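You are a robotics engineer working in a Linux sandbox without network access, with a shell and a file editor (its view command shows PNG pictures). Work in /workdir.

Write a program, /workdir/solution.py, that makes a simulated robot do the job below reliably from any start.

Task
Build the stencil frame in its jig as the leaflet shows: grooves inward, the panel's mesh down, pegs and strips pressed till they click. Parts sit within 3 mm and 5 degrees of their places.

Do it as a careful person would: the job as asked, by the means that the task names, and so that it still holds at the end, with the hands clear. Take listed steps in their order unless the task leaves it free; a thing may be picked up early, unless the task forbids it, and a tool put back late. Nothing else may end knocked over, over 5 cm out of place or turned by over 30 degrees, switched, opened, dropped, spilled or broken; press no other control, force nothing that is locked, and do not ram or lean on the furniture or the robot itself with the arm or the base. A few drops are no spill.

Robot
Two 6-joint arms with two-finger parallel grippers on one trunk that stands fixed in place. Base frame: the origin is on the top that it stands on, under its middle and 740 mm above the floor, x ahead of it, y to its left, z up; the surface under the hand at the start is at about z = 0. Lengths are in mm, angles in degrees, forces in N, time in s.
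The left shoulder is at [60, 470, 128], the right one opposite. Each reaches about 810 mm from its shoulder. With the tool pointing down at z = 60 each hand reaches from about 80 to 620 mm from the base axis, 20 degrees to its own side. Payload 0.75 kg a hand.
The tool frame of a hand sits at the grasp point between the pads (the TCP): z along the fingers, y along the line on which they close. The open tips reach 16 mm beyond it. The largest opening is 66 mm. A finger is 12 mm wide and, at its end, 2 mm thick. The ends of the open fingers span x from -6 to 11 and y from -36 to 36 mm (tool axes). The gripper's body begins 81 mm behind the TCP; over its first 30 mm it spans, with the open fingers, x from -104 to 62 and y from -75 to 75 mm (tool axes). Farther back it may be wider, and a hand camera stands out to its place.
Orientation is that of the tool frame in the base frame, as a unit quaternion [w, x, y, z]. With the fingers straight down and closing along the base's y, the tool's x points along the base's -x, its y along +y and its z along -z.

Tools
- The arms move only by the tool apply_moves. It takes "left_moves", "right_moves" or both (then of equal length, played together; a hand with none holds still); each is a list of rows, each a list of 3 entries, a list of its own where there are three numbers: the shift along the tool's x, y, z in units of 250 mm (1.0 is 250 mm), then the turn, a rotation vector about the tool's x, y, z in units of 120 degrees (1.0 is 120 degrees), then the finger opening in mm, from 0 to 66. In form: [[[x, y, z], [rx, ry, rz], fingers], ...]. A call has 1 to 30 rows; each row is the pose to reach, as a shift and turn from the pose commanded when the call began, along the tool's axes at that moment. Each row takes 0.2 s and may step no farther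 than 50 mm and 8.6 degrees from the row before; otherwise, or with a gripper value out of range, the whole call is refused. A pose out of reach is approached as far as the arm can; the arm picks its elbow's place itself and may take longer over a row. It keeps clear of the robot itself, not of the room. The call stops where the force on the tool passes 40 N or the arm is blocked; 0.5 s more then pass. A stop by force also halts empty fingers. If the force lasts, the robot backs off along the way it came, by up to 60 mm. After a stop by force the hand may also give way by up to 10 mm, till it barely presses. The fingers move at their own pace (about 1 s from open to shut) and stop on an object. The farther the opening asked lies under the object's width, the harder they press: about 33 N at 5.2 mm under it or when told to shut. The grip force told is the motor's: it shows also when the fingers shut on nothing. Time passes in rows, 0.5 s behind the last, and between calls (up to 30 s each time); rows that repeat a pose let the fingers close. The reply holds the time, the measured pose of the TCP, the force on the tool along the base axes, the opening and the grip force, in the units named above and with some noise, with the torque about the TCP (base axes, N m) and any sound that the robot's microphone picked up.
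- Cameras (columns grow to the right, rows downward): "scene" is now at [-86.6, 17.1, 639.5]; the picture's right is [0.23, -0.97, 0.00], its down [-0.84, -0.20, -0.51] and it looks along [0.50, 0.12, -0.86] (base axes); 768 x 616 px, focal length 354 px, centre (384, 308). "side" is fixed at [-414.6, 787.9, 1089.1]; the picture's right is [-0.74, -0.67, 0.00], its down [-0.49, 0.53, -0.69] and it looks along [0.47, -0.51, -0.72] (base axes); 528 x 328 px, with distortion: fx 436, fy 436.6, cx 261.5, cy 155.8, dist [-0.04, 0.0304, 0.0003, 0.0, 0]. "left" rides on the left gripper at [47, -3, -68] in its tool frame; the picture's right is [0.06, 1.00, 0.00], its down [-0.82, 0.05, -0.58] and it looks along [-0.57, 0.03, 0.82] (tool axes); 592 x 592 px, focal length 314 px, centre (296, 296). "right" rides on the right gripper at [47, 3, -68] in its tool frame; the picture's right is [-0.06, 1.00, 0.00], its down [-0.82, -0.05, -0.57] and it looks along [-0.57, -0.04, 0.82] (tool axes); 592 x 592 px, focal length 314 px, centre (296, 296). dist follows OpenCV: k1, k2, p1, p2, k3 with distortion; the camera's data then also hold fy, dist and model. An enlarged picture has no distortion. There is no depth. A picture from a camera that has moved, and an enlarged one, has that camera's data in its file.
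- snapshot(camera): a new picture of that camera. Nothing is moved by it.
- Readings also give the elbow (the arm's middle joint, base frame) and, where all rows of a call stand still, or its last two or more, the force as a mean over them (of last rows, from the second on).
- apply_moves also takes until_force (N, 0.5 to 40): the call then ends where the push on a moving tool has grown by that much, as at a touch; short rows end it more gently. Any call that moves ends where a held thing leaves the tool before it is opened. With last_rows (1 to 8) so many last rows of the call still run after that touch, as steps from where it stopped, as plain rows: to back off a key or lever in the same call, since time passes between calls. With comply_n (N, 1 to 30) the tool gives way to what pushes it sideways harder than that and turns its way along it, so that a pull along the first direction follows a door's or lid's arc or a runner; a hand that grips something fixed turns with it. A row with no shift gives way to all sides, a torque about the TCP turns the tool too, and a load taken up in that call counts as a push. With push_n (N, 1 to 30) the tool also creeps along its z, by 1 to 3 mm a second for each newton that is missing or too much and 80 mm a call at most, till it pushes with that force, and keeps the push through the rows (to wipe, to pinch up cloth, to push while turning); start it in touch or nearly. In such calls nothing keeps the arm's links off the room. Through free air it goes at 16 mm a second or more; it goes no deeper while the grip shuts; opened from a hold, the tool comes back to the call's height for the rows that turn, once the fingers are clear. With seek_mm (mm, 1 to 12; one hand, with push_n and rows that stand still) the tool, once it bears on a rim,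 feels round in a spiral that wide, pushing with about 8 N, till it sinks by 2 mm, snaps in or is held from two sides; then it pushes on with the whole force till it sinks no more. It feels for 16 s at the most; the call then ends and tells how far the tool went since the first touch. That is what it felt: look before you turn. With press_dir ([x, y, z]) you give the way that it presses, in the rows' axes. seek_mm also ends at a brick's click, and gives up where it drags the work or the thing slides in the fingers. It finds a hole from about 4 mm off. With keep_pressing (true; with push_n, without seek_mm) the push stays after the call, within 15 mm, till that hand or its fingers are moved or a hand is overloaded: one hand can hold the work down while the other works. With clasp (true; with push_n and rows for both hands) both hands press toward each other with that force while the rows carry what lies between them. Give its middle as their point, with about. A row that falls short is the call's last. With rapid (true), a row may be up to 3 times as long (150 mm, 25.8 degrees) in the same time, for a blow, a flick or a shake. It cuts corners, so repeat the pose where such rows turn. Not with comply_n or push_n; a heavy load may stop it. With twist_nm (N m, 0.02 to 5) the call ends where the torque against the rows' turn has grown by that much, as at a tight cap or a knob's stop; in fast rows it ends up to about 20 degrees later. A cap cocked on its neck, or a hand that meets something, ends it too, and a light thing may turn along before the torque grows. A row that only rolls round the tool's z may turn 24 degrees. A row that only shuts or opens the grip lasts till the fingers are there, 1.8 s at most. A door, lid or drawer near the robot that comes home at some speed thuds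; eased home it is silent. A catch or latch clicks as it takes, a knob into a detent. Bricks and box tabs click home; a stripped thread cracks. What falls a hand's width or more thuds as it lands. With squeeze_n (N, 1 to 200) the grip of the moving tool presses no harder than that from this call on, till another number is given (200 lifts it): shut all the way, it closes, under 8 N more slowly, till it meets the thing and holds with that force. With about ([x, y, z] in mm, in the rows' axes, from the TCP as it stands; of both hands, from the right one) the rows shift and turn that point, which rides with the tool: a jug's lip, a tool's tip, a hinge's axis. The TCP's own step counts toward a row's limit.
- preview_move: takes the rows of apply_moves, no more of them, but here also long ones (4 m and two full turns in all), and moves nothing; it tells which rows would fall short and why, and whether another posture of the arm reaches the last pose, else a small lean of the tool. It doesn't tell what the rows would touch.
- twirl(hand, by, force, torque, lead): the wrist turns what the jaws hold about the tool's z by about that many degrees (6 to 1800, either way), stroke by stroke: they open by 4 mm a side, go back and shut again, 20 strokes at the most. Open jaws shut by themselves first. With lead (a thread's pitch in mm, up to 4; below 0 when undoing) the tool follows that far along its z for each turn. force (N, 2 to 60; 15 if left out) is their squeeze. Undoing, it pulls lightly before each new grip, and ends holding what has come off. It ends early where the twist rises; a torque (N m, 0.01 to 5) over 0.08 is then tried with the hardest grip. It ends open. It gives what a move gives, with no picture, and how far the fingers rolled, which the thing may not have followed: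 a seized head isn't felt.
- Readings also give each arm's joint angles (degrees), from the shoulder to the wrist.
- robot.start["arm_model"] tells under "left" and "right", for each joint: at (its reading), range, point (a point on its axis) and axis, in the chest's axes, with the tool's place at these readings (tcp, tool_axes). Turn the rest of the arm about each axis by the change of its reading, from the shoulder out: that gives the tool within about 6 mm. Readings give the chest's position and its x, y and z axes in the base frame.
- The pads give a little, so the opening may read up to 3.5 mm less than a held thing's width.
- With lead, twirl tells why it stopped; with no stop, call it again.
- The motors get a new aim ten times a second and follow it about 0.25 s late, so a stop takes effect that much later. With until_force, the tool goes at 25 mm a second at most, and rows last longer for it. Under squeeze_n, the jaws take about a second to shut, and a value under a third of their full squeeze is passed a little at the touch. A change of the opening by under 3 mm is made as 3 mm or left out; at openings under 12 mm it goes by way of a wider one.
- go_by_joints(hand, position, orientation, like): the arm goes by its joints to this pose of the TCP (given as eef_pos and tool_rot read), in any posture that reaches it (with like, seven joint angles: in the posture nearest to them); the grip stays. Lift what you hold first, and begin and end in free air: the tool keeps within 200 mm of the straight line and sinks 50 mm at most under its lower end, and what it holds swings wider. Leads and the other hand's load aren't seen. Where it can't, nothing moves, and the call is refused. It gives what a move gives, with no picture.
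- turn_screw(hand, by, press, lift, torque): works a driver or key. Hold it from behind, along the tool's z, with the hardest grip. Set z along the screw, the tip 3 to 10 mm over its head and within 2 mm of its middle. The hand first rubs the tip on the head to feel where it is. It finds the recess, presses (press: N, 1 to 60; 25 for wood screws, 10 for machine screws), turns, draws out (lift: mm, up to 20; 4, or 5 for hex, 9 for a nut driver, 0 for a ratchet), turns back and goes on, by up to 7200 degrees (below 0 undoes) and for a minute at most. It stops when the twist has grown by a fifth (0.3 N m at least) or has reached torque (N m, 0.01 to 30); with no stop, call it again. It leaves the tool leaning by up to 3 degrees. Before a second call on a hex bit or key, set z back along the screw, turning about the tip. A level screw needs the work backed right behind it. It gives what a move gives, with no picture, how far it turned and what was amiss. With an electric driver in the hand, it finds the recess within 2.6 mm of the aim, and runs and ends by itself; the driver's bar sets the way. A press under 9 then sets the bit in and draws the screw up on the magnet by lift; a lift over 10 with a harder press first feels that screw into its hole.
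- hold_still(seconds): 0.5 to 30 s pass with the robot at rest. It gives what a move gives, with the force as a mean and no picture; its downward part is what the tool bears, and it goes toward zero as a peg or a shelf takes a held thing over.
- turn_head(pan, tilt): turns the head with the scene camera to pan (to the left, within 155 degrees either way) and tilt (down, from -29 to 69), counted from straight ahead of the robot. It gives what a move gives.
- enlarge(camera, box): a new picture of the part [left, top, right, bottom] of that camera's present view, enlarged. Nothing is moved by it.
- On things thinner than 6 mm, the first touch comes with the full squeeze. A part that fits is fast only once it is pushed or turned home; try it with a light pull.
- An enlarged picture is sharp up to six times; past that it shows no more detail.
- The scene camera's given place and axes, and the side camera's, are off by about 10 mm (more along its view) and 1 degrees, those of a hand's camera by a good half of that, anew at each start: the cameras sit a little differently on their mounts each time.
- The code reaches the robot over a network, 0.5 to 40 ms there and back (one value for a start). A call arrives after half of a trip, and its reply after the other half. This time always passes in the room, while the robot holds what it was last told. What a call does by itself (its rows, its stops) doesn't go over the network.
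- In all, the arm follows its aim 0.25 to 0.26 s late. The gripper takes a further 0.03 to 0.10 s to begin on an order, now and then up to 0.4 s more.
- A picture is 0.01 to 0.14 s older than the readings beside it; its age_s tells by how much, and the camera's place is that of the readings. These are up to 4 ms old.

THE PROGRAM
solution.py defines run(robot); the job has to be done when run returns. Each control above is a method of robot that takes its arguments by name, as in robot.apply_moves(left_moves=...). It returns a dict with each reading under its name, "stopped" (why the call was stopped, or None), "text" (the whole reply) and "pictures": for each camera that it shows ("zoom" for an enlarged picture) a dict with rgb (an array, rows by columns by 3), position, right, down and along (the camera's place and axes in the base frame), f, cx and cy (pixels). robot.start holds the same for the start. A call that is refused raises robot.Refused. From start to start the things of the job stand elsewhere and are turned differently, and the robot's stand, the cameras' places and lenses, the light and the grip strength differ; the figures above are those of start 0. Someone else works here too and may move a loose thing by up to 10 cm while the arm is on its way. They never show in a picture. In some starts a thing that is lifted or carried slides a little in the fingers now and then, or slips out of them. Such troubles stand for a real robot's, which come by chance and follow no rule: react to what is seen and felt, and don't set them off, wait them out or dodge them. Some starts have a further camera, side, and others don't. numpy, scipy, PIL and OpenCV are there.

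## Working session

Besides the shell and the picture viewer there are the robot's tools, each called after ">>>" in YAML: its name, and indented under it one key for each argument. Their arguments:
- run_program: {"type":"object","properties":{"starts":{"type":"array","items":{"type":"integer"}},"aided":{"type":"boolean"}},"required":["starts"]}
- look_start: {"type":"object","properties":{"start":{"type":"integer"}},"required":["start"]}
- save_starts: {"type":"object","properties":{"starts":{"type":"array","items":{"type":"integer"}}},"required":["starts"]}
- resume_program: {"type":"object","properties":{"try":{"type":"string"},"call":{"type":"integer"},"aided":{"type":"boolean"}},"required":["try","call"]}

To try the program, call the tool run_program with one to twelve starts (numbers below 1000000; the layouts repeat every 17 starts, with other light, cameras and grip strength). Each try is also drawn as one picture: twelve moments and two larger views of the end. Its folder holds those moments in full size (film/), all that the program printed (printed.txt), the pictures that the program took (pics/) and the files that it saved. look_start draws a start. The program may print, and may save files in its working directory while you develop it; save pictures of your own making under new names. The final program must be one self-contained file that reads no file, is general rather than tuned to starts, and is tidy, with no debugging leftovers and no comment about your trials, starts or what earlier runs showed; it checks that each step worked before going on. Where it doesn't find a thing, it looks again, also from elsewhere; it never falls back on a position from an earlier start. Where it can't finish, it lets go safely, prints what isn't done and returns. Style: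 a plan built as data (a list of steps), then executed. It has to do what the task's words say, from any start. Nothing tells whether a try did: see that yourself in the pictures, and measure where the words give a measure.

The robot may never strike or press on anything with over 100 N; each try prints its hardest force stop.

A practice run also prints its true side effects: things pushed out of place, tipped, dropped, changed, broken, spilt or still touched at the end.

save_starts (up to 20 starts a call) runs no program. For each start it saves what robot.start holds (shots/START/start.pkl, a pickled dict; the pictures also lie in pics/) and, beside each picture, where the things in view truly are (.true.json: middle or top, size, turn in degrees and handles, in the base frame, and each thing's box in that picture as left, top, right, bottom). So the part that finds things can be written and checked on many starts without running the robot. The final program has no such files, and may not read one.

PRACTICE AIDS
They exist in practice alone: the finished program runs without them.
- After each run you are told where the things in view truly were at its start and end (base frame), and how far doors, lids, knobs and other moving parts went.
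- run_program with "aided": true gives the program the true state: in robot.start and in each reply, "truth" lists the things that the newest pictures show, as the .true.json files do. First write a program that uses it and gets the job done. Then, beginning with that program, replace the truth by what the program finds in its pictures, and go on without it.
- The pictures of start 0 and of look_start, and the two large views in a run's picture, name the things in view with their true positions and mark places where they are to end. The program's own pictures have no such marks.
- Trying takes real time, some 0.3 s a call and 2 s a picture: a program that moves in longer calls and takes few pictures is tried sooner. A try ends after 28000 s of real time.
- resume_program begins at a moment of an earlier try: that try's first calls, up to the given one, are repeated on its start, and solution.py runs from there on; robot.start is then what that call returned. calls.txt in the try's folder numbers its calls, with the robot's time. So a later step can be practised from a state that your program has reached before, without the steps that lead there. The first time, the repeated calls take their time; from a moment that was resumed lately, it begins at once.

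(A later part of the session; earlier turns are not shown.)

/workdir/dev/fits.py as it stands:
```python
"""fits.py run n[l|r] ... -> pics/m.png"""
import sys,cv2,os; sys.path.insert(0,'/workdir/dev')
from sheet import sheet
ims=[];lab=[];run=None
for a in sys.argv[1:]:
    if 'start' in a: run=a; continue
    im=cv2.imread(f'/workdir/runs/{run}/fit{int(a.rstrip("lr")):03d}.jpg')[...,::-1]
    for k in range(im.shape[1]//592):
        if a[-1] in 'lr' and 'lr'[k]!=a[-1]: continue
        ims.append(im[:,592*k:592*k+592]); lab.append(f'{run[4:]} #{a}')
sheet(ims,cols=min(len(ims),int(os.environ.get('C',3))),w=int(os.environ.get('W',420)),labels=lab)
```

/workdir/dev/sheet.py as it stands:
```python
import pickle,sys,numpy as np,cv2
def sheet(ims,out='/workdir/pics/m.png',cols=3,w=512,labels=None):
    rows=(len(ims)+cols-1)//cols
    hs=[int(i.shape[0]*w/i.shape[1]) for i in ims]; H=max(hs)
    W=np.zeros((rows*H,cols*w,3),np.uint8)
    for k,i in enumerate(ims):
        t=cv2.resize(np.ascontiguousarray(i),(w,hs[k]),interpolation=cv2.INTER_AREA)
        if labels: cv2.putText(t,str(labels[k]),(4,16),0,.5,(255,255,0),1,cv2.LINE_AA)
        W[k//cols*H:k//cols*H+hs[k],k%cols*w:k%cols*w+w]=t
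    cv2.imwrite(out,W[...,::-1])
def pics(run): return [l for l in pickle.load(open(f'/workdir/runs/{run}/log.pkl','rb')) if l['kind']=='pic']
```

>>> run_program:
  starts: [164,168,171,172,173,174,175,176]
  aided: true

```text
start 164: the program ran to its end; ended at 1098 s after 666 calls; force stops 0; side effects: none; picture: runs/038_start164/film.png
truly, at the start (base frame, mm): long frame bar middle [222.0, 404.0, 19.0], turned -90.0 degrees; short frame bar middle [448.0, -215.0, 19.0], turned -90.0 degrees; long frame bar middle [299.0, 380.0, 19.0], turned -90.0 degrees; short frame bar middle [510.0, -215.0, 19.0], turned -90.0 degrees; stencil panel middle [490.0, 461.0, 19.0], turned 152.0 degrees; corner peg middle [175.0, -105.0, 9.0], turned -3.0 degrees; corner peg middle [190.0, -340.0, 9.0], turned 105.0 degrees; corner peg middle [178.0, -282.0, 9.0], turned 173.0 degrees; corner peg middle [226.0, -381.0, 8.0], turned -46.0 degrees; locking strip middle [149.0, -114.0, 9.0], turned -58.0 degrees; locking strip middle [341.0, -216.0, 18.0], turned -180.0 degrees; locking strip middle [315.0, -103.0, 17.0], turned 8.0 degrees; locking strip middle [289.0, -389.0, 9.0], turned 146.0 degrees; locking strip middle [580.0, -182.0, 9.0], turned 126.0 degrees; locking strip middle [396.0, -347.0, 18.0], turned 89.0 degrees; frame jig middle [370.0, 80.0, 21.0], turned -90.0 degrees
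truly, at the end (base frame, mm): long frame bar middle [452.0, 81.0, 33.0], turned 90.0 degrees; short frame bar middle [370.0, -33.0, 33.0], turned 0.0 degrees; long frame bar middle [287.0, 80.0, 33.0], turned -90.0 degrees; short frame bar middle [369.0, 194.0, 33.0], turned -180.0 degrees; stencil panel middle [370.0, 80.0, 33.0], turned 90.0 degrees; corner peg middle [287.0, -33.0, 40.0], turned -75.0 degrees; corner peg middle [453.0, -32.0, 40.0], turned -89.0 degrees; corner peg middle [452.0, 194.0, 40.0], turned -98.0 degrees; corner peg middle [286.0, 193.0, 40.0], turned 82.0 degrees; locking strip middle [370.0, -28.0, 44.0], turned 0.0 degrees; locking strip middle [447.0, 36.0, 44.0], turned 91.0 degrees; locking strip middle [447.0, 126.0, 44.0], turned -90.0 degrees; locking strip middle [291.0, 125.0, 44.0], turned 90.0 degrees; locking strip middle [369.0, 189.0, 44.0], turned 180.0 degrees; locking strip middle [292.0, 35.0, 44.0], turned 90.0 degrees
The frame is built.

start 168: the program ran to its end; ended at 1197 s after 729 calls; force stops 0; side effects: none; picture: runs/038_start168/film.png
truly, at the start (base frame, mm): long frame bar middle [174.0, 241.0, 16.0], turned -71.0 degrees; short frame bar middle [448.0, -415.0, 19.0], turned -90.0 degrees; long frame bar middle [299.0, 180.0, 19.0], turned -90.0 degrees; short frame bar middle [510.0, -415.0, 19.0], turned -90.0 degrees; stencil panel middle [487.0, 229.0, 19.0], turned 47.0 degrees; corner peg middle [142.0, -291.0, 9.0], turned 134.0 degrees; corner peg middle [551.0, -399.0, 9.0], turned 4.0 degrees; corner peg middle [374.0, -415.0, 18.0], turned -86.0 degrees; corner peg middle [267.0, -523.0, 18.0], turned -178.0 degrees; locking strip middle [295.0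, -355.0, 21.0], turned -90.0 degrees; locking strip middle [373.0, -558.0, 18.0], turned -155.0 degrees; locking strip middle [576.0, -459.0, 9.0], turned -2.0 degrees; locking strip middle [248.0, -595.0, 8.0], turned -78.0 degrees; locking strip middle [376.0, -320.0, 20.0], turned 62.0 degrees; locking strip middle [368.0, -476.0, 17.0], turned 87.0 degrees; frame jig middle [370.0, -120.0, 21.0], turned -90.0 degrees
truly, at the end (base frame, mm): long frame bar middle [453.0, -120.0, 33.0], turned 90.0 degrees; short frame bar middle [371.0, -7.0, 33.0], turned -180.0 degrees; long frame bar middle [287.0, -121.0, 33.0], turned -90.0 degrees; short frame bar middle [369.0, -233.0, 33.0], turned 0.0 degrees; stencil panel middle [370.0, -120.0, 33.0], turned 90.0 degrees; corner peg middle [286.0, -234.0, 41.0], turned 165.0 degrees; corner peg middle [452.0, -233.0, 41.0], turned 118.0 degrees; corner peg middle [288.0, -8.0, 41.0], turned 98.0 degrees; corner peg middle [454.0, -7.0, 41.0], turned -18.0 degrees; locking strip middle [448.0, -165.0, 44.0], turned -90.0 degrees; locking strip middle [292.0, -166.0, 44.0], turned -90.0 degrees; locking strip middle [292.0, -76.0, 44.0], turned 90.0 degrees; locking strip middle [371.0, -12.0, 44.0], turned -179.0 degrees; locking strip middle [369.0, -228.0, 44.0], turned 1.0 degrees; locking strip middle [448.0, -75.0, 44.0], turned 89.0 degrees
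seat long bar 1: a long bar is no longer where it was
seat peg 4: a peg cannot be brought to its place
seat panel 1: the panel has slipped in the fingers
The frame is built.

start 171: the program ran to its end; ended at 1320 s after 786 calls; force stops 0; side effects: none; picture: runs/038_start171/film.png
truly, at the start (base frame, mm): long frame bar middle [239.0, 458.0, 19.0], turned -85.0 degrees; short frame bar middle [448.0, -215.0, 19.0], turned -90.0 degrees; long frame bar middle [299.0, 380.0, 19.0], turned -90.0 degrees; short frame bar middle [581.0, -224.0, 15.0], turned 22.0 degrees; stencil panel middle [518.0, 430.0, 19.0], turned 80.0 degrees; corner peg middle [269.0, -129.0, 18.0], turned -43.0 degrees; corner peg middle [192.0, -283.0, 9.0], turned 162.0 degrees; corner peg middle [363.0, -300.0, 18.0], turned -23.0 degrees; corner peg middle [166.0, -363.0, 9.0], turned -22.0 degrees; locking strip middle [134.0, -151.0, 9.0], turned -11.0 degrees; locking strip middle [295.0, -275.0, 21.0], turned -90.0 degrees; locking strip middle [365.0, -125.0, 18.0], turned -86.0 degrees; locking strip middle [305.0, -390.0, 8.0], turned 124.0 degrees; locking strip middle [392.0, -370.0, 15.0], turned 46.0 degrees; locking strip middle [168.0, -251.0, 9.0], turned -89.0 degrees; frame jig middle [370.0, 80.0, 21.0], turned -90.0 degrees
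truly, at the end (base frame, mm): long frame bar middle [453.0, 80.0, 33.0], turned 90.0 degrees; short frame bar middle [370.0, -33.0, 33.0], turned 0.0 degrees; long frame bar middle [287.0, 81.0, 33.0], turned -90.0 degrees; short frame bar middle [371.0, 194.0, 33.0], turned 180.0 degrees; stencil panel middle [370.0, 79.0, 33.0], turned 90.0 degrees; corner peg middle [287.0, -32.0, 40.0], turned -131.0 degrees; corner peg middle [454.0, 193.0, 40.0], turned -172.0 degrees; corner peg middle [453.0, -33.0, 40.0], turned 11.0 degrees; corner peg middle [287.0, 194.0, 41.0], turned 97.0 degrees; locking strip middle [292.0, 36.0, 44.0], turned 90.0 degrees; locking strip middle [370.0, -28.0, 44.0], turned -1.0 degrees; locking strip middle [292.0, 126.0, 44.0], turned 90.0 degrees; locking strip middle [371.0, 189.0, 44.0], turned 180.0 degrees; locking strip middle [449.0, 125.0, 44.0], turned -90.0 degrees; locking strip middle [448.0, 35.0, 44.0], turned 90.0 degrees
seat peg 2: the fingers missed a peg
The frame is built.

start 172: the program ran to its end; ended at 1446 s after 895 calls; force stops 0; side effects: none; picture: runs/038_start172/film.png
truly, at the start (base frame, mm): long frame bar middle [235.0, 380.0, 19.0], turned -90.0 degrees; short frame bar middle [448.0, -215.0, 19.0], turned -90.0 degrees; long frame bar middle [299.0, 380.0, 19.0], turned -90.0 degrees; short frame bar middle [598.0, -252.0, 10.0], turned -123.0 degrees; stencil panel middle [440.0, 380.0, 19.0], turned -90.0 degrees; corner peg middle [210.0, -134.0, 18.0], turned -85.0 degrees; corner peg middle [205.0, -340.0, 18.0], turned 59.0 degrees; corner peg middle [393.0, -101.0, 18.0], turned -49.0 degrees; corner peg middle [262.0, -234.0, 18.0], turned -77.0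 degrees; locking strip middle [159.0, -167.0, 9.0], turned -62.0 degrees; locking strip middle [293.0, -391.0, 9.0], turned 7.0 degrees; locking strip middle [342.0, -155.0, 21.0], turned -90.0 degrees; locking strip middle [366.0, -228.0, 17.0], turned 7.0 degrees; locking strip middle [170.0, -252.0, 9.0], turned 130.0 degrees; locking strip middle [432.0, -396.0, 9.0], turned 12.0 degrees; frame jig middle [370.0, 80.0, 21.0], turned -90.0 degrees
truly, at the end (base frame, mm): long frame bar middle [453.0, 79.0, 33.0], turned 90.0 degrees; short frame bar middle [370.0, -33.0, 33.0], turned -1.0 degrees; long frame bar middle [287.0, 81.0, 33.0], turned -90.0 degrees; short frame bar middle [370.0, 193.0, 33.0], turned 179.0 degrees; stencil panel middle [370.0, 79.0, 33.0], turned -90.0 degrees; corner peg middle [453.0, -34.0, 40.0], turned 92.0 degrees; corner peg middle [287.0, -32.0, 40.0], turned -173.0 degrees; corner peg middle [453.0, 192.0, 40.0], turned 107.0 degrees; corner peg middle [287.0, 194.0, 40.0], turned 99.0 degrees; locking strip middle [448.0, 34.0, 44.0], turned -90.0 degrees; locking strip middle [292.0, 126.0, 44.0], turned -90.0 degrees; locking strip middle [292.0, 36.0, 44.0], turned -90.0 degrees; locking strip middle [370.0, 188.0, 44.0], turned 0.0 degrees; locking strip middle [370.0, -28.0, 44.0], turned -1.0 degrees; locking strip middle [448.0, 124.0, 44.0], turned 90.0 degrees
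seat peg 4: a peg will not go in
seat panel 1: a panel is no longer where it was
The frame is built.

start 173: the program ran to its end; ended at 1139 s after 674 calls; force stops 0; side effects: none; picture: runs/038_start173/film.png
truly, at the start (base frame, mm): long frame bar middle [136.0, 291.0, 16.0], turned -160.0 degrees; short frame bar middle [448.0, -265.0, 19.0], turned -90.0 degrees; long frame bar middle [299.0, 330.0, 19.0], turned -90.0 degrees; short frame bar middle [510.0, -265.0, 19.0], turned -90.0 degrees; stencil panel middle [476.0, 333.0, 19.0], turned -3.0 degrees; corner peg middle [201.0, -110.0, 12.0], turned -167.0 degrees; corner peg middle [469.0, -398.0, 18.0], turned 150.0 degrees; corner peg middle [271.0, -450.0, 9.0], turned -92.0 degrees; corner peg middle [236.0, -427.0, 15.0], turned -13.0 degrees; locking strip middle [295.0, -205.0, 21.0], turned -90.0 degrees; locking strip middle [340.0, -442.0, 8.0], turned 133.0 degrees; locking strip middle [158.0, -235.0, 9.0], turned 25.0 degrees; locking strip middle [342.0, -325.0, 21.0], turned -90.0 degrees; locking strip middle [576.0, -248.0, 9.0], turned 91.0 degrees; locking strip middle [158.0, -358.0, 9.0], turned 9.0 degrees; frame parts board middle [370.0, 30.0, 12.0], turned -90.0 degrees
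truly, at the end (base frame, mm): long frame bar middle [453.0, 30.0, 33.0], turned 90.0 degrees; short frame bar middle [371.0, -84.0, 33.0], turned 0.0 degrees; long frame bar middle [287.0, 29.0, 33.0], turned -90.0 degrees; short frame bar middle [370.0, 143.0, 33.0], turned -180.0 degrees; stencil panel middle [371.0, 29.0, 33.0], turned 90.0 degrees; corner peg middle [287.0, -84.0, 40.0], turned -172.0 degrees; corner peg middle [453.0, 143.0, 41.0], turned 80.0 degrees; corner peg middle [454.0, -83.0, 40.0], turned -86.0 degrees; corner peg middle [287.0, 142.0, 40.0], turned 27.0 degrees; locking strip middle [292.0, -16.0, 44.0], turned -90.0 degrees; locking strip middle [370.0, 138.0, 44.0], turned 180.0 degrees; locking strip middle [292.0, 74.0, 44.0], turned -90.0 degrees; locking strip middle [371.0, -79.0, 44.0], turned 0.0 degrees; locking strip middle [449.0, -15.0, 44.0], turned 90.0 degrees; locking strip middle [448.0, 75.0, 44.0], turned -90.0 degrees
The frame is built.

start 174: the program ran to its end; ended at 1219 s after 731 calls; force stops 0; side effects: none; picture: runs/038_start174/film.png
truly, at the start (base frame, mm): long frame bar middle [230.0, 356.0, 19.0], turned -91.0 degrees; short frame bar middle [448.0, -265.0, 19.0], turned -90.0 degrees; long frame bar middle [299.0, 330.0, 19.0], turned -90.0 degrees; short frame bar middle [585.0, -229.0, 15.0], turned 12.0 degrees; stencil panel middle [495.0, 328.0, 19.0], turned 178.0 degrees; corner peg middle [159.0, -152.0, 9.0], turned -86.0 degrees; corner peg middle [235.0, -428.0, 9.0], turned -11.0 degrees; corner peg middle [195.0, -228.0, 15.0], turned 71.0 degrees; corner peg middle [164.0, -325.0, 15.0], turned -129.0 degrees; locking strip middle [295.0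, -205.0, 21.0], turned -90.0 degrees; locking strip middle [313.0, -385.0, 17.0], turned -95.0 degrees; locking strip middle [523.0, -355.0, 18.0], turned -28.0 degrees; locking strip middle [182.0, -398.0, 9.0], turned 124.0 degrees; locking strip middle [389.0, -205.0, 21.0], turned -90.0 degrees; locking strip middle [313.0, -297.0, 21.0], turned -56.0 degrees
truly, at the end (base frame, mm): long frame bar middle [453.0, 30.0, 33.0], turned 90.0 degrees; short frame bar middle [370.0, -83.0, 33.0], turned 0.0 degrees; long frame bar middle [287.0, 31.0, 33.0], turned -90.0 degrees; short frame bar middle [370.0, 143.0, 33.0], turned 180.0 degrees; stencil panel middle [369.0, 29.0, 33.0], turned -90.0 degrees; corner peg middle [453.0, 143.0, 40.0], turned 77.0 degrees; corner peg middle [453.0, -83.0, 40.0], turned -50.0 degrees; corner peg middle [288.0, 144.0, 40.0], turned -69.0 degrees; corner peg middle [287.0, -82.0, 40.0], turned -143.0 degrees; locking strip middle [292.0, -14.0, 44.0], turned 90.0 degrees; locking strip middle [448.0, 75.0, 44.0], turned -90.0 degrees; locking strip middle [293.0, 76.0, 44.0], turned -90.0 degrees; locking strip middle [370.0, 138.0, 44.0], turned -1.0 degrees; locking strip middle [370.0, -78.0, 44.0], turned 180.0 degrees; locking strip middle [448.0, -15.0, 44.0], turned 90.0 degrees
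seat peg 1: a peg is no longer where it was
The frame is built.

start 175: the program ran to its end; ended at 1148 s after 693 calls; force stops 0; side effects: none; picture: runs/038_start175/film.png
truly, at the start (base frame, mm): long frame bar middle [213.0, 467.0, 19.0], turned -88.0 degrees; short frame bar middle [448.0, -115.0, 19.0], turned -90.0 degrees; long frame bar middle [299.0, 480.0, 19.0], turned -90.0 degrees; short frame bar middle [561.0, -187.0, 10.0], turned -90.0 degrees; stencil panel middle [492.0, 511.0, 19.0], turned 161.0 degrees; corner peg middle [164.0, 13.0, 9.0], turned 167.0 degrees; corner peg middle [382.0, -235.0, 18.0], turned -40.0 degrees; corner peg middle [395.0, -115.0, 18.0], turned 83.0 degrees; corner peg middle [160.0, -237.0, 8.0], turned 64.0 degrees; locking strip middle [295.0, -55.0, 21.0], turned -90.0 degrees; locking strip middle [168.0, -102.0, 9.0], turned -31.0 degrees; locking strip middle [342.0, -55.0, 21.0], turned -90.0 degrees; locking strip middle [342.0, -175.0, 21.0], turned -90.0 degrees; locking strip middle [389.0, -55.0, 21.0], turned -90.0 degrees; locking strip middle [281.0, -249.0, 18.0], turned -133.0 degrees; frame jig middle [370.0, 180.0, 21.0], turned -90.0 degrees
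truly, at the end (base frame, mm): long frame bar middle [287.0, 179.0, 33.0], turned -90.0 degrees; short frame bar middle [369.0, 66.0, 33.0], turned 0.0 degrees; long frame bar middle [453.0, 179.0, 33.0], turned 90.0 degrees; short frame bar middle [371.0, 293.0, 33.0], turned 180.0 degrees; stencil panel middle [371.0, 180.0, 33.0], turned 89.0 degrees; corner peg middle [454.0, 292.0, 40.0], turned 87.0 degrees; corner peg middle [452.0, 66.0, 41.0], turned -84.0 degrees; corner peg middle [288.0, 292.0, 40.0], turned 77.0 degrees; corner peg middle [286.0, 66.0, 40.0], turned -140.0 degrees; locking strip middle [448.0, 224.0, 44.0], turned -90.0 degrees; locking strip middle [292.0, 134.0, 44.0], turned -90.0 degrees; locking strip middle [448.0, 134.0, 44.0], turned -90.0 degrees; locking strip middle [371.0, 288.0, 44.0], turned 0.0 degrees; locking strip middle [292.0, 224.0, 44.0], turned 90.0 degrees; locking strip middle [369.0, 71.0, 44.0], turned 0.0 degrees
seat panel 1: the panel has slipped in the fingers
The frame is built.

start 176: the program ran to its end; ended at 1232 s after 732 calls; force stops 0; side effects: none; picture: runs/038_start176/film.png
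truly, at the start (base frame, mm): long frame bar middle [102.0, 177.0, 10.0], turned -99.0 degrees; short frame bar middle [448.0, -415.0, 19.0], turned -90.0 degrees; long frame bar middle [299.0, 245.0, 19.0], turned 102.0 degrees; short frame bar middle [581.0, -426.0, 15.0], turned 140.0 degrees; stencil panel middle [503.0, 212.0, 19.0], turned -90.0 degrees; corner peg middle [144.0, -265.0, 8.0], turned -25.0 degrees; corner peg middle [210.0, -424.0, 18.0], turned 169.0 degrees; corner peg middle [326.0, -306.0, 18.0], turned -51.0 degrees; corner peg middle [194.0, -494.0, 15.0], turned -67.0 degrees; locking strip middle [138.0, -350.0, 9.0], turned -33.0 degrees; locking strip middle [200.0, -588.0, 9.0], turned -1.0 degrees; locking strip middle [275.0, -495.0, 17.0], turned -78.0 degrees; locking strip middle [275.0, -376.0, 17.0], turned -97.0 degrees; locking strip middle [389.0, -355.0, 21.0], turned -90.0 degrees; locking strip middle [327.0, -529.0, 17.0], turned 93.0 degrees; frame jig middle [370.0, -120.0, 21.0], turned -90.0 degrees
truly, at the end (base frame, mm): long frame bar middle [287.0, -119.0, 33.0], turned -90.0 degrees; short frame bar middle [370.0, -233.0, 33.0], turned 0.0 degrees; long frame bar middle [453.0, -119.0, 33.0], turned 90.0 degrees; short frame bar middle [370.0, -6.0, 33.0], turned 180.0 degrees; stencil panel middle [370.0, -120.0, 33.0], turned -90.0 degrees; corner peg middle [453.0, -232.0, 40.0], turned -103.0 degrees; corner peg middle [453.0, -6.0, 41.0], turned -99.0 degrees; corner peg middle [287.0, -6.0, 40.0], turned -148.0 degrees; corner peg middle [287.0, -232.0, 41.0], turned -168.0 degrees; locking strip middle [370.0, -228.0, 44.0], turned 0.0 degrees; locking strip middle [292.0, -164.0, 44.0],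 turned -90.0 degrees; locking strip middle [370.0, -11.0, 44.0], turned 180.0 degrees; locking strip middle [448.0, -74.0, 44.0], turned 90.0 degrees; locking strip middle [448.0, -164.0, 44.0], turned 90.0 degrees; locking strip middle [292.0, -74.0, 44.0], turned 90.0 degrees
seat short bar 2: a short bar is no longer where it was
seat peg 4: a peg cannot be brought to its place
The frame is built.
```

```bash
cd /workdir; for s in 168 175; do echo == $s; grep -v "there " runs/038_start$s/out.txt | grep -B12 -A16 "TROUBLE seat panel" | cut -c1-230; done
```

```text
== 168
    push right 13 [-0.18 -1.27  7.61] [-0.3, 0.5, 18.3] False
  HEARD 456 snap
    push right 17 [-0.27 -2.02  4.65] [1.9, 2.2, 21.1] True
    pressed True 0.65
STEP seat panel 1 458 767.3 433
  pick panel [-348.76  115.91   19.42] tilt 0.03 cost 4.88 [('left', 10.5, 24.5, 0)]
    lying panel [-0.63  1.07 -0.62  0.12 -0.04 -0.04] 0.98 #48@461
    reach 0.43 [-0.05 -0.3  -0.43 -0.01 -0.08  0.1 ]
    close 10.5 10.0 33.1
    fit [-0.12 -0.2  -0.66  5.03 -2.81  1.08] [(106, 0.99)] cam 0.0 rest 0 0.0 #49@466
  plan left 4.32 -3.68 0 [('left', 10.0, 6)]
  STOP 467 stopped in row 8 (left hand): the held thing left the tool; the commanded pose is now the measu
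TROUBLE seat panel 1 the panel has slipped in the fingers 467 [('fit_part', 2682), ('bring', 2659), ('seat', 2572), ('travel', 1825), ('follow', 886), ('send', 875)]
    slid 1 0.82 [-0.05 -0.01 -0.01]
    slid 1 0.86 [-0.01 -0.04 -0.  ]
    bars []
  survey 8 [('strip', [235, -75, 20], 0.92), ('strip', [201, 6, 19], 0.89), ('strip', [438, 3, 17], 0.82), ('strip', [475, -121, 7], 0.75), ('strip', [339, 205, 9], 0.68), ('strip', [356, -1, 16], 0.59), ('panel', [-258, 71, 19], 
STEP seat panel 1 476 789.8 433
  pick panel [-257.67   70.66   19.23] tilt 0.06 cost 6.88 [('left', 10.5, 24.5, 15)]
    lying panel [-0.71  1.02 -0.69 -0.13  0.22  0.01] 0.94 #50@478
    reach 1.06 [-0.26 -1.03  0.16 -0.44 -0.09  0.08]
    close 10.5 10.0 32.7
    fit [ 0.87 -0.05  0.35 -3.29  0.03  1.98] [(128, 0.96)] cam 0.0 rest 0 0.0 #51@486
  plan left 3.2 -4.8 0 [('left', 10.0, 15)]
    helper 181.26
    fit [ 0.18 -0.   -0.4  -0.46 -0.06 -0.01] [(129, 0.96), (220, 0.83)] cam 0.75 rest 458 0.89 #52@491
    bars []
    hover 0.42 [-0.16 -0.19 -0.23 -0.22  0.21  0.  ]
    enter -5.79 [-0.93  0.09  9.71 -0.16  0.48 -0.14] [-1.    0.07]
== 175
    push left 17 [-0.6  -2.15  7.83] [2.4, -3.4, 26.0] False
  HEARD 401 snap
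    push left 21 [-1.56 -3.03  4.59] [3.6, -3.1, 24.5] True
    pressed True 0.59
STEP seat panel 1 403 684.5 395
  pick panel [-330.82  121.36   19.11] tilt 0.09 cost 3.05 [('left', 10.5, 24.5, 0)]
    lying panel [-0.46  0.13  2.11 -0.   -0.06 -0.11] 0.96 #41@406
    reach 0.59 [-0.06  0.59  0.36  0.01 -0.04 -0.21]
    close 10.5 10.1 33.1
    fit [-0.29  0.05 -0.83 -1.82 -0.14 -0.19] [(159, 0.93)] cam 0.0 rest 0 0.0 #42@412
  plan left 2.3 -5.7 0 [('left', 10.1, 2)]
  STOP 413 stopped in row 6 (left hand): the held thing left the tool; the commanded pose is now the measu
TROUBLE seat panel 1 the panel has slipped in the fingers 413 [('fit_part', 2682), ('bring', 2659), ('seat', 2572), ('travel', 1825), ('follow', 886), ('send', 875)]
    slid 1 0.77 [-0.07 -0.03  0.02]
    slid 1 0.8 [ 0.06 -0.01 -0.01]
    bars []
  survey 8 [('strip', [235, -28, 20], 0.92), ('strip', [235, -75, 19], 0.91), ('strip', [429, -89, 17], 0.87), ('strip', [355, -30, 23], 0.8), ('strip', [282, -202, 8], 0.75), ('strip', [235, 19, 20], 0.9), ('panel', [-353, 127, 1
STEP seat panel 1 422 705.8 395
  pick panel [-353.03  127.28   18.86] tilt 0.1 cost 3.05 [('left', 10.5, 24.5, 0)]
    lying panel [-0.13 -0.03  2.32 -0.02  0.   -0.17] 0.95 #43@424
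    reach 0.89 [ 0.59 -0.67 -0.11  0.04  0.01 -0.25]
    close 10.5 10.1 33.3
    fit [ 0.02  0.07 -0.44 -1.78  0.01 -0.19] [(160, 0.94)] cam 0.0 rest 0 0.0 #44@430
  plan left 2.39 -5.61 0 [('left', 10.1, 2)]
    helper 251.71
    fit [ 2.07 -0.09  2.1  -0.54  0.02  0.07] [(159, 0.55), (220, 0.24)] cam 1.25 rest 557 0.87 #45@437
    fit [ 0.02  0.04  5.83 -0.91 -1.5   0.06] [(163, 0.93), (220, 0.4)] cam 1.37 rest 547 0.88 #46@437
    fit [ 0.54  0.55  1.01  0.75 -0.94 -0.32] [(161, 0.37), (220, 0.28)] cam 0.56 rest 572 0.86 #47@437
    fit [ 5.71  0.24 -0.1  -1.75 -0.05 -0.81] [(163, 0.43), (220, 0.24)] cam 0.67 rest 634 0.76 #48@437
```

```bash
cd /workdir && grep -h TROUBLE runs/029*/out.txt runs/03*/out.txt | sed -E 's/TROUBLE (seat|press) [a-z ]+[0-9] ?(till it clicks)? //; s/ [0-9]+ \[.*//' | sort | uniq -c | sort -rn; grep -l "panel has slipped" runs/02[1-9]*/out.txt runs/03*/out.txt; cat dev/truthlog.py
```

```text
     14 a panel will not go in
     11 a strip is nowhere to be seen
      7 a peg is no longer where it was
      7 a peg cannot be brought to its place
      6 something is in the way of the fingers
      5 a short bar is no longer where it was
      4 there is no way to take a peg
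      4 the peg has slipped in the fingers
      4 a long bar is no longer where it was
      3 there is no way to take a strip
      3 the short bar has slipped in the fingers
      3 the panel has slipped in the fingers
      3 a peg cannot be made out
      2 the strip has slipped in the fingers
      2 the long bar has slipped in the fingers
      2 the fingers missed a peg
      2 the fingers missed a long bar
      1 the left arm cannot reach there
      1 a peg will not go in
      1 a panel is no longer where it was
      1 a bar seems to have been pushed out of its place
runs/021_start32/out.txt
runs/021_start33/out.txt
runs/022_start49/out.txt
runs/022_start51/out.txt
runs/023_start104/out.txt
runs/023_start110/out.txt
runs/024_start126/out.txt
runs/024_start131/out.txt
runs/029_start119/out.txt
runs/038_start168/out.txt
runs/038_start175/out.txt
"""truthlog.py RUN WORD a b: changes of the true places in an aided run."""
import pickle,sys
f=open(f'/workdir/runs/{sys.argv[1]}/calls.pkl','rb'); i=0; seen=set()
while True:
    try: n,k,r=pickle.load(f)
    except Exception: break
    if isinstance(r,dict):
        if int(sys.argv[3])<=i<=int(sys.argv[4]):
            now=[(t['name'].split()[0],*[round(x,1) for x in t['centre']],t['yaw'],t['tilt']) for t in r.get('truth') or [] if any(w in t['name'] for w in sys.argv[2].split(',')) and abs(t['centre'][0]-370)<100 and t['centre'][2]>20]
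            new=[x for x in now if x not in seen]
            if new: print(i,n[:5],*new)
            if now: seen=set(now)
        i+=1
```

```bash
cd /workdir && grep -v "there " runs/038_start175/out.txt | grep -A22 "#48@437" | cut -c1-200; echo; grep -v "there " runs/038_start172/out.txt | awk '/STEP seat peg 4/{f=1} /STEP seat panel/{f=0} f' | cut -c1-170 | grep -v "^    bars" | head -90
```

```text
    fit [ 5.71  0.24 -0.1  -1.75 -0.05 -0.81] [(163, 0.43), (220, 0.24)] cam 0.67 rest 634 0.76 #48@437
    fit [-8.03  0.45 -3.07 -2.72 -2.47  2.51] [(131, 0.38), (220, 0.17)] cam 0.53 rest 646 0.78 #49@437
    fit [ 2.25 -0.66 -2.2  -4.02 -0.74 -0.12] [(144, 0.33), (44, 0.2)] cam 0.34 rest 686 0.72 #50@437
    bars []
    hover 0.91 [ 0.54  0.06  0.54  0.15  0.21 -0.04]
    enter -6.58 [-0.72 -0.62  8.92 -0.47  0.91 -0.24] [-0.9  -0.68]
    fit [-1.39  0.29 -0.2  -0.59 -1.81  0.38] [(166, 0.66), (220, 0.37)] cam 0.99 rest 598 0.84 #51@445
    fit [-1.16  0.28 -0.73 -0.8  -2.27  0.38] [(167, 0.7), (220, 0.4)] cam 1.21 rest 604 0.83 #52@445
    fit [-4.15  0.36 -0.91 -0.57 -3.97  0.02] [(152, 0.43), (220, 0.29)] cam 1.0 rest 652 0.79 #53@445
    fit [1.75 0.36 3.12 1.48 0.93 1.04] [(145, 0.57), (220, 0.26)] cam 1.07 rest 699 0.76 #54@445
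    fit [ 2.7   0.05  1.31  4.34 -1.59 -1.17] [(106, 0.36), (210, 0.14)] cam 0.54 rest 742 0.71 #55@445
    fit [ 3.27  0.36 -5.42 -1.09  1.04 -0.83] [(130, 0.42), (49, 0.41)] cam 1.03 rest 696 0.74 #56@445
    level 3.07
    lay 0.79 [-0.62 -0.21 -0.38  0.05 -0.8  -0.14] 10.5
    fit [ 1.87 -1.33  1.95 -0.25  0.36 -0.18] [(220, 0.38), (220, 0.28)] cam 1.14 rest 700 0.76 #57@451
    fit [ 1.93 -0.87  3.45 -1.6   0.52  0.07] [(220, 0.5), (220, 0.26)] cam 1.28 rest 781 0.79 #58@451
    fit [ 0.87 -0.5   1.97  0.01 -4.21  0.22] [(220, 0.92), (220, 0.66)] cam 0.66 rest 763 0.86 #59@451
    seated 1.92 15.29 [ 0.43 -0.5   7.95  0.01 -4.21  0.22]
STEP seat panel 1 451 749.6 395
  pick panel [ 0.66 -0.27 40.45] tilt 4.21 cost inf []
    lying panel [-0.11  0.42 -0.95 -0.49  0.35 -0.16] 0.92 #60@454
    reach 0.61 [ 0.55 -0.28  0.17  0.06 -0.2   0.12]
    close 10.5 10.1 32.9

STEP seat peg 4 388 641.2 401
  pick peg [ 214.   -160.83   18.46] tilt 92.54 cost 10.95 [('right', 12.0, 26.0, 3), ('left', 18.0, 30.0, 49)]
    lying peg [ 0.05  1.92 -0.81  0.46 -0.32 -0.5 ] 0.72 #41@392
    reach 0.49 [ 0.22 -0.43 -0.25  0.19 -0.27  0.1 ]
    close 12.0 10.8 33.1
    fit [-0.99 -0.03  1.6   1.52 -1.06 -0.49] [(36, 1.01)] cam 0.0 rest 0 0.0 #42@398
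  plan right inf 6.44 0 [('right', 10.8, 92), ('left', 18.0, 30)]
    fit [ 0.14 -0.01 -0.51 -0.37  0.48 -0.2 ] [(36, 0.98), (68, 0.83)] cam 0.39 rest 0 0.0 #43@405
    reach 0.39 [ 0.32  0.23  0.36 -0.14 -0.05 -0.18]
    close 18.0 16.4 33.0
    fit [-0.01  0.05 -0.4  -0.19  0.52  0.03] [(50, 0.86), (54, 0.9)] cam 0.36 rest 0 0.0 #44@412
  plan left 2.14 0.14 0 [('left', 16.4, 31)]
    helper 196.48
    fit [-0.12  0.02  0.5  -0.02  0.09  0.01] [(50, 0.93), (46, 0.8)] cam 0.98 rest 885 0.58 #45@421
    hover 0.81 [ 0.27  0.27 -1.46 -0.67 -0.06  1.26]
    enter 0.49 [ 1.34  1.92 18.49 -0.18 -0.58  1.27] [1.5 1.9]
    fit [ 0.07  0.03 -0.15  0.05  0.02 -0.  ] [(50, 0.87), (45, 0.77)] cam 0.87 rest 873 0.59 #46@430
    hover 0.79 [-0.47  0.02 -1.    0.12 -0.36  0.28]
    enter 0.47 [-0.05  0.25 18.47  0.21 -0.52  0.33] [0.1  0.29]
    fit [-0.   -0.05 -0.04 -0.15  0.05  0.02] [(50, 0.92), (45, 0.85)] cam 1.04 rest 881 0.59 #47@440
    hover 0.76 [ 0.38 -0.25 -0.57  0.03 -0.13  0.11]
    enter 0.76 [ 1.31 -0.5  18.76  0.06 -0.51 -0.32] [ 1.45 -0.47]
    fit [ 0.01  0.04 -0.01  0.23 -0.01 -0.03] [(50, 0.91), (46, 0.8)] cam 1.06 rest 861 0.58 #48@445
    hover 0.57 [ 0.25 -0.24  0.96 -0.03 -0.08 -0.62]
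    enter 0.61 [ 0.57 -0.6  18.61 -0.08 -0.21 -0.61] [ 0.63 -0.6 ]
    fit [ 0.01  0.03 -0.09  0.08  0.1  -0.01] [(50, 0.93), (46, 0.81)] cam 0.98 rest 856 0.59 #49@451
    hover 0.92 [-0.19  0.52  1.04  0.05  0.22  0.03]
    enter 0.73 [ 0.44  0.85 18.73  0.2   0.04 -0.  ] [0.43 0.92]
    fit [ 0.02 -0.07 -0.05 -0.31 -0.06  0.05] [(50, 0.91), (46, 0.85)] cam 0.94 rest 875 0.59 #50@457
    hover 0.7 [ 0.38  0.18  1.13 -0.09 -0.47  0.56]
    enter 0.57 [-0.11  0.74 18.57  0.07 -0.39  0.54] [0.   0.78]
    fit [-0.09 -0.04  0.14 -0.12 -0.03  0.02] [(51, 0.9), (46, 0.85)] cam 1.03 rest 860 0.59 #51@463
    hover 0.85 [-0.39 -0.34  0.47 -0.27  0.05 -0.32]
    enter 0.54 [ 0.25  0.24 18.54  0.1   0.05 -0.8 ] [0.24 0.29]
    fit [-0.01  0.03 -0.05  0.04  0.4  -0.  ] [(51, 0.92), (46, 0.81)] cam 0.97 rest 871 0.59 #52@471
    hover 1.25 [ 0.59 -0.46 -0.45 -0.23  0.34 -0.31]
    enter 0.46 [ 0.86  0.95 18.46  0.01  0.09 -0.19] [0.84 0.97]
    fit [-0.13  0.03  0.17  0.13 -0.05 -0.02] [(50, 0.95), (46, 0.83)] cam 1.3 rest 876 0.59 #53@479
    hover 1.14 [-0.41 -0.55 -0.63 -0.19 -0.06  0.78]
    enter 0.89 [ 0.47  0.8  18.89  0.2  -0.36  0.8 ] [0.56 0.87]
    fit [ 0.08 -0.02 -0.13  0.01 -0.01  0.  ] [(50, 0.9), (46, 0.83)] cam 1.25 rest 860 0.59 #54@486
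    hover 0.62 [-0.33 -0.16  0.2  -0.59 -0.3   1.37]
    enter 1.13 [ 0.92 -0.13 19.13 -0.54 -0.82  1.44] [ 1.13 -0.26]
    fit [-0.    0.03 -0.09  0.06  0.02 -0.  ] [(50, 0.91), (47, 0.83)] cam 1.11 rest 858 0.59 #55@492
    hover 0.33 [-0.12 -0.16 -0.13  0.02 -0.13  0.34]
    enter 0.95 [ 0.37 -0.36 18.95  0.26 -0.24 -0.09] [ 0.42 -0.29]
TROUBLE seat peg 4 a peg will not go in 495 [('fit_part', 2682), ('bring', 2659), ('seat', 2620)]
    fit [-0.09 -0.01  0.16 -0.2  -0.13  0.03] [(50, 0.96)] cam 0.88 rest 333 0.52 #56@498
  set down peg [  74.86 -237.05   16.5 ] [-0.  0.  1.]
    slid 1 0.75 [-0.03 -0.   -0.01]
    slid 1 0.87 [ 0.1  -0.07  0.01]
  survey 7 [('panel', [-300, 69, 19], 0.83), ('strip', [332, -200, 8], 0.82), ('strip', [235, -30, 22], 0.8), ('strip', [466, -82, 8], 0.76), ('strip', [246, -211, 9], 0.
STEP seat peg 4 511 812.7 406
  pick peg [  73.83 -235.79   15.74] tilt 0.14 cost 3.14 [('right', 18.0, 32.0, 15)]
    lying peg [-1.1   0.58 -1.15 -1.52  7.87 -0.24] 0.56 #57@514
    reach 0.47 [-0.21 -0.42  0.   -0.03 -0.07 -0.09]
    close 18.0 16.6 32.3
    fit [-1.3  -0.28  2.15 -0.7  -1.71  0.03] [(40, 0.69)] cam 0.0 rest 0 0.0 #58@521
  plan right 1.55 -0.45 0 [('right', 16.6, 13)]
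    helper 251.33
    fit [ 2.39  0.19 -2.88  0.33 -5.69 -0.05] [(39, 0.5), (40, 0.37)] cam 0.15 rest 580 0.52 #59@527
    fit [ 0.6   0.06 -2.23 -1.38  8.72  0.1 ] [(47, 0.79), (41, 0.9)] cam 0.6 rest 577 0.82 #60@527
    hover 1.0 [ 0.1  -0.59 -1.25 -0.35 -0.01 -0.39]
    enter -3.03 [-0.44 -0.57 14.97 -0.51  0.18 -0.45] [-0.5 -0.7]
    lower 1.28 [-0.69 -0.34  0.23  0.87 -1.22  3.57]
    push right 5 [ 0.74 -1.92 -0.3 ] [4.9, 6.3, 11.6] False
    pinned [ 0.42 -1.44  5.7 ]
    drawn [0.28 0.12 6.28]
STEP press peg 4 till it clicks 541 859.8 406
    push right 5 [0.36 0.14 8.44] [9.8, 11.1, 15.7] False
    push right 9 [ 0.69 -0.12  8.07] [-12.9, -13.1, 11.2] False
  HEARD 549 snap
    push right 13 [ 1.26 -0.4   4.57] [8.0, 8.1, 20.8] True
    pressed True 0.57
```

```bash
cd /workdir && C=2 W=700 python3 dev/fits.py 038_start172 46l 46r && cp pics/m.png pics/m1.png && C=2 W=700 python3 dev/fits.py 038_start175 46l 46r; python3 dev/truthlog.py 038_start172 bar,jig 200 560
```

```text
200 apply ('long', 454.0, 80.0, 33.0, 90.0, 0) ('short', 371.0, -32.0, 33.0, 0.0, 0) ('long', 287.0, 80.0, 33.0, -90.0, 0) ('frame', 370.0, 80.0, 21.0, -90.0, 0)
216 apply ('frame', 370.0, 80.0, 21.0, -90.0, 0)
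227 apply ('short', 340.0, 149.0, 85.0, -164.0, 2)
228 apply ('short', 370.0, 192.0, 68.0, -180.0, 1)
229 apply ('short', 370.0, 193.0, 50.0, 180.0, 1)
234 apply ('short', 369.0, 195.0, 46.0, 180.0, 0)
235 apply ('short', 370.0, 194.0, 46.0, -180.0, 1)
237 apply ('short', 369.0, 195.0, 40.0, -180.0, 1)
238 apply ('long', 286.0, 80.0, 33.0, -90.0, 0) ('short', 370.0, 193.0, 37.0, -180.0, 0)
241 apply ('short', 370.0, 193.0, 36.0, -180.0, 0)
243 apply ('long', 454.0, 81.0, 33.0, 90.0, 0) ('short', 368.0, 194.0, 34.0, -180.0, 1)
244 apply ('short', 370.0, 193.0, 34.0, -180.0, 1)
245 apply ('short', 370.0, 193.0, 33.0, -180.0, 0)
260 apply ('frame', 370.0, 80.0, 21.0, -90.0, 0)
266 apply ('short', 370.0, -32.0, 33.0, 0.0, 0) ('long', 287.0, 81.0, 33.0, -90.0, 0) ('short', 370.0, 193.0, 33.0, 180.0, 0)
267 apply ('long', 287.0, 80.0, 33.0, -90.0, 0)
294 apply ('frame', 370.0, 80.0, 21.0, -90.0, 0)
302 apply ('frame', 370.0, 80.0, 21.0, -90.0, 0)
318 apply ('long', 453.0, 80.0, 33.0, 90.0, 0) ('short', 368.0, 193.0, 33.0, 180.0, 0)
319 apply ('long', 453.0, 79.0, 33.0, 90.0, 0) ('short', 370.0, -38.0, 33.0, -3.0, 0) ('short', 371.0, 193.0, 33.0, 180.0, 0)
320 apply ('long', 453.0, 80.0, 33.0, 90.0, 0) ('short', 370.0, -37.0, 33.0, -3.0, 0) ('short', 370.0, 193.0, 33.0, 180.0, 0)
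321 apply ('long', 452.0, 81.0, 33.0, 90.0, 0) ('short', 368.0, 193.0, 33.0, -180.0, 0)
323 apply ('long', 454.0, 79.0, 33.0, 90.0, 0) ('short', 370.0, 193.0, 33.0, 180.0, 0)
331 apply ('long', 453.0, 80.0, 33.0, 90.0, 0)
345 apply ('frame', 370.0, 80.0, 21.0, -90.0, 0)
370 apply ('long', 287.0, 81.0, 33.0, -90.0, 0)
372 apply ('long', 287.0, 80.0, 33.0, -90.0, 0)
376 apply ('long', 454.0, 80.0, 33.0, 90.0, 0) ('long', 288.0, 80.0, 33.0, -90.0, 0) ('short', 371.0, 193.0, 33.0, 180.0, 0)
387 apply ('long', 287.0, 80.0, 33.0, -90.0, 0)
402 apply ('frame', 370.0, 80.0, 21.0, -90.0, 0)
417 apply ('frame', 370.0, 80.0, 21.0, -90.0, 0)
504 apply ('frame', 370.0, 80.0, 21.0, -90.0, 0)
522 apply ('frame', 370.0, 80.0, 21.0, -90.0, 0)
525 apply ('frame', 370.0, 80.0, 21.0, -90.0, 0)
531 apply ('long', 454.0, 81.0, 33.0, 90.0, 0) ('short', 371.0, -32.0, 33.0, 0.0, 0) ('long', 288.0, 80.0, 33.0, -90.0, 0) ('short', 371.0, 193.0, 33.0, -180.0, 0)
533 apply ('short', 371.0, -33.0, 33.0, 0.0, 0)
534 apply ('long', 454.0, 80.0, 33.0, 90.0, 0) ('short', 371.0, 193.0, 33.0, 180.0, 0)
535 apply ('long', 453.0, 79.0, 33.0, 90.0, 0) ('short', 370.0, -33.0, 33.0, 0.0, 0) ('long', 287.0, 80.0, 33.0, -90.0, 0) ('short', 371.0, 192.0, 33.0, 179.0, 0)
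536 apply ('short', 371.0, 192.0, 33.0, 180.0, 0)
537 apply ('long', 454.0, 80.0, 33.0, 90.0, 0) ('short', 371.0, -33.0, 33.0, 0.0, 0) ('short', 371.0, 193.0, 33.0, 180.0, 0)
538 apply ('long', 454.0, 81.0, 33.0, 90.0, 0) ('short', 371.0, -32.0, 33.0, 0.0, 0) ('short', 371.0, 193.0, 33.0, -180.0, 0)
539 apply ('long', 454.0, 79.0, 33.0, 90.0, 0) ('short', 371.0, -33.0, 33.0, 0.0, 0) ('short', 371.0, 192.0, 33.0, 180.0, 0)
543 apply ('frame', 370.0, 80.0, 21.0, -90.0, 0)
549 apply ('short', 371.0, -34.0, 33.0, 0.0, 0)
555 apply ('frame', 370.0, 80.0, 21.0, -90.0, 0)
```

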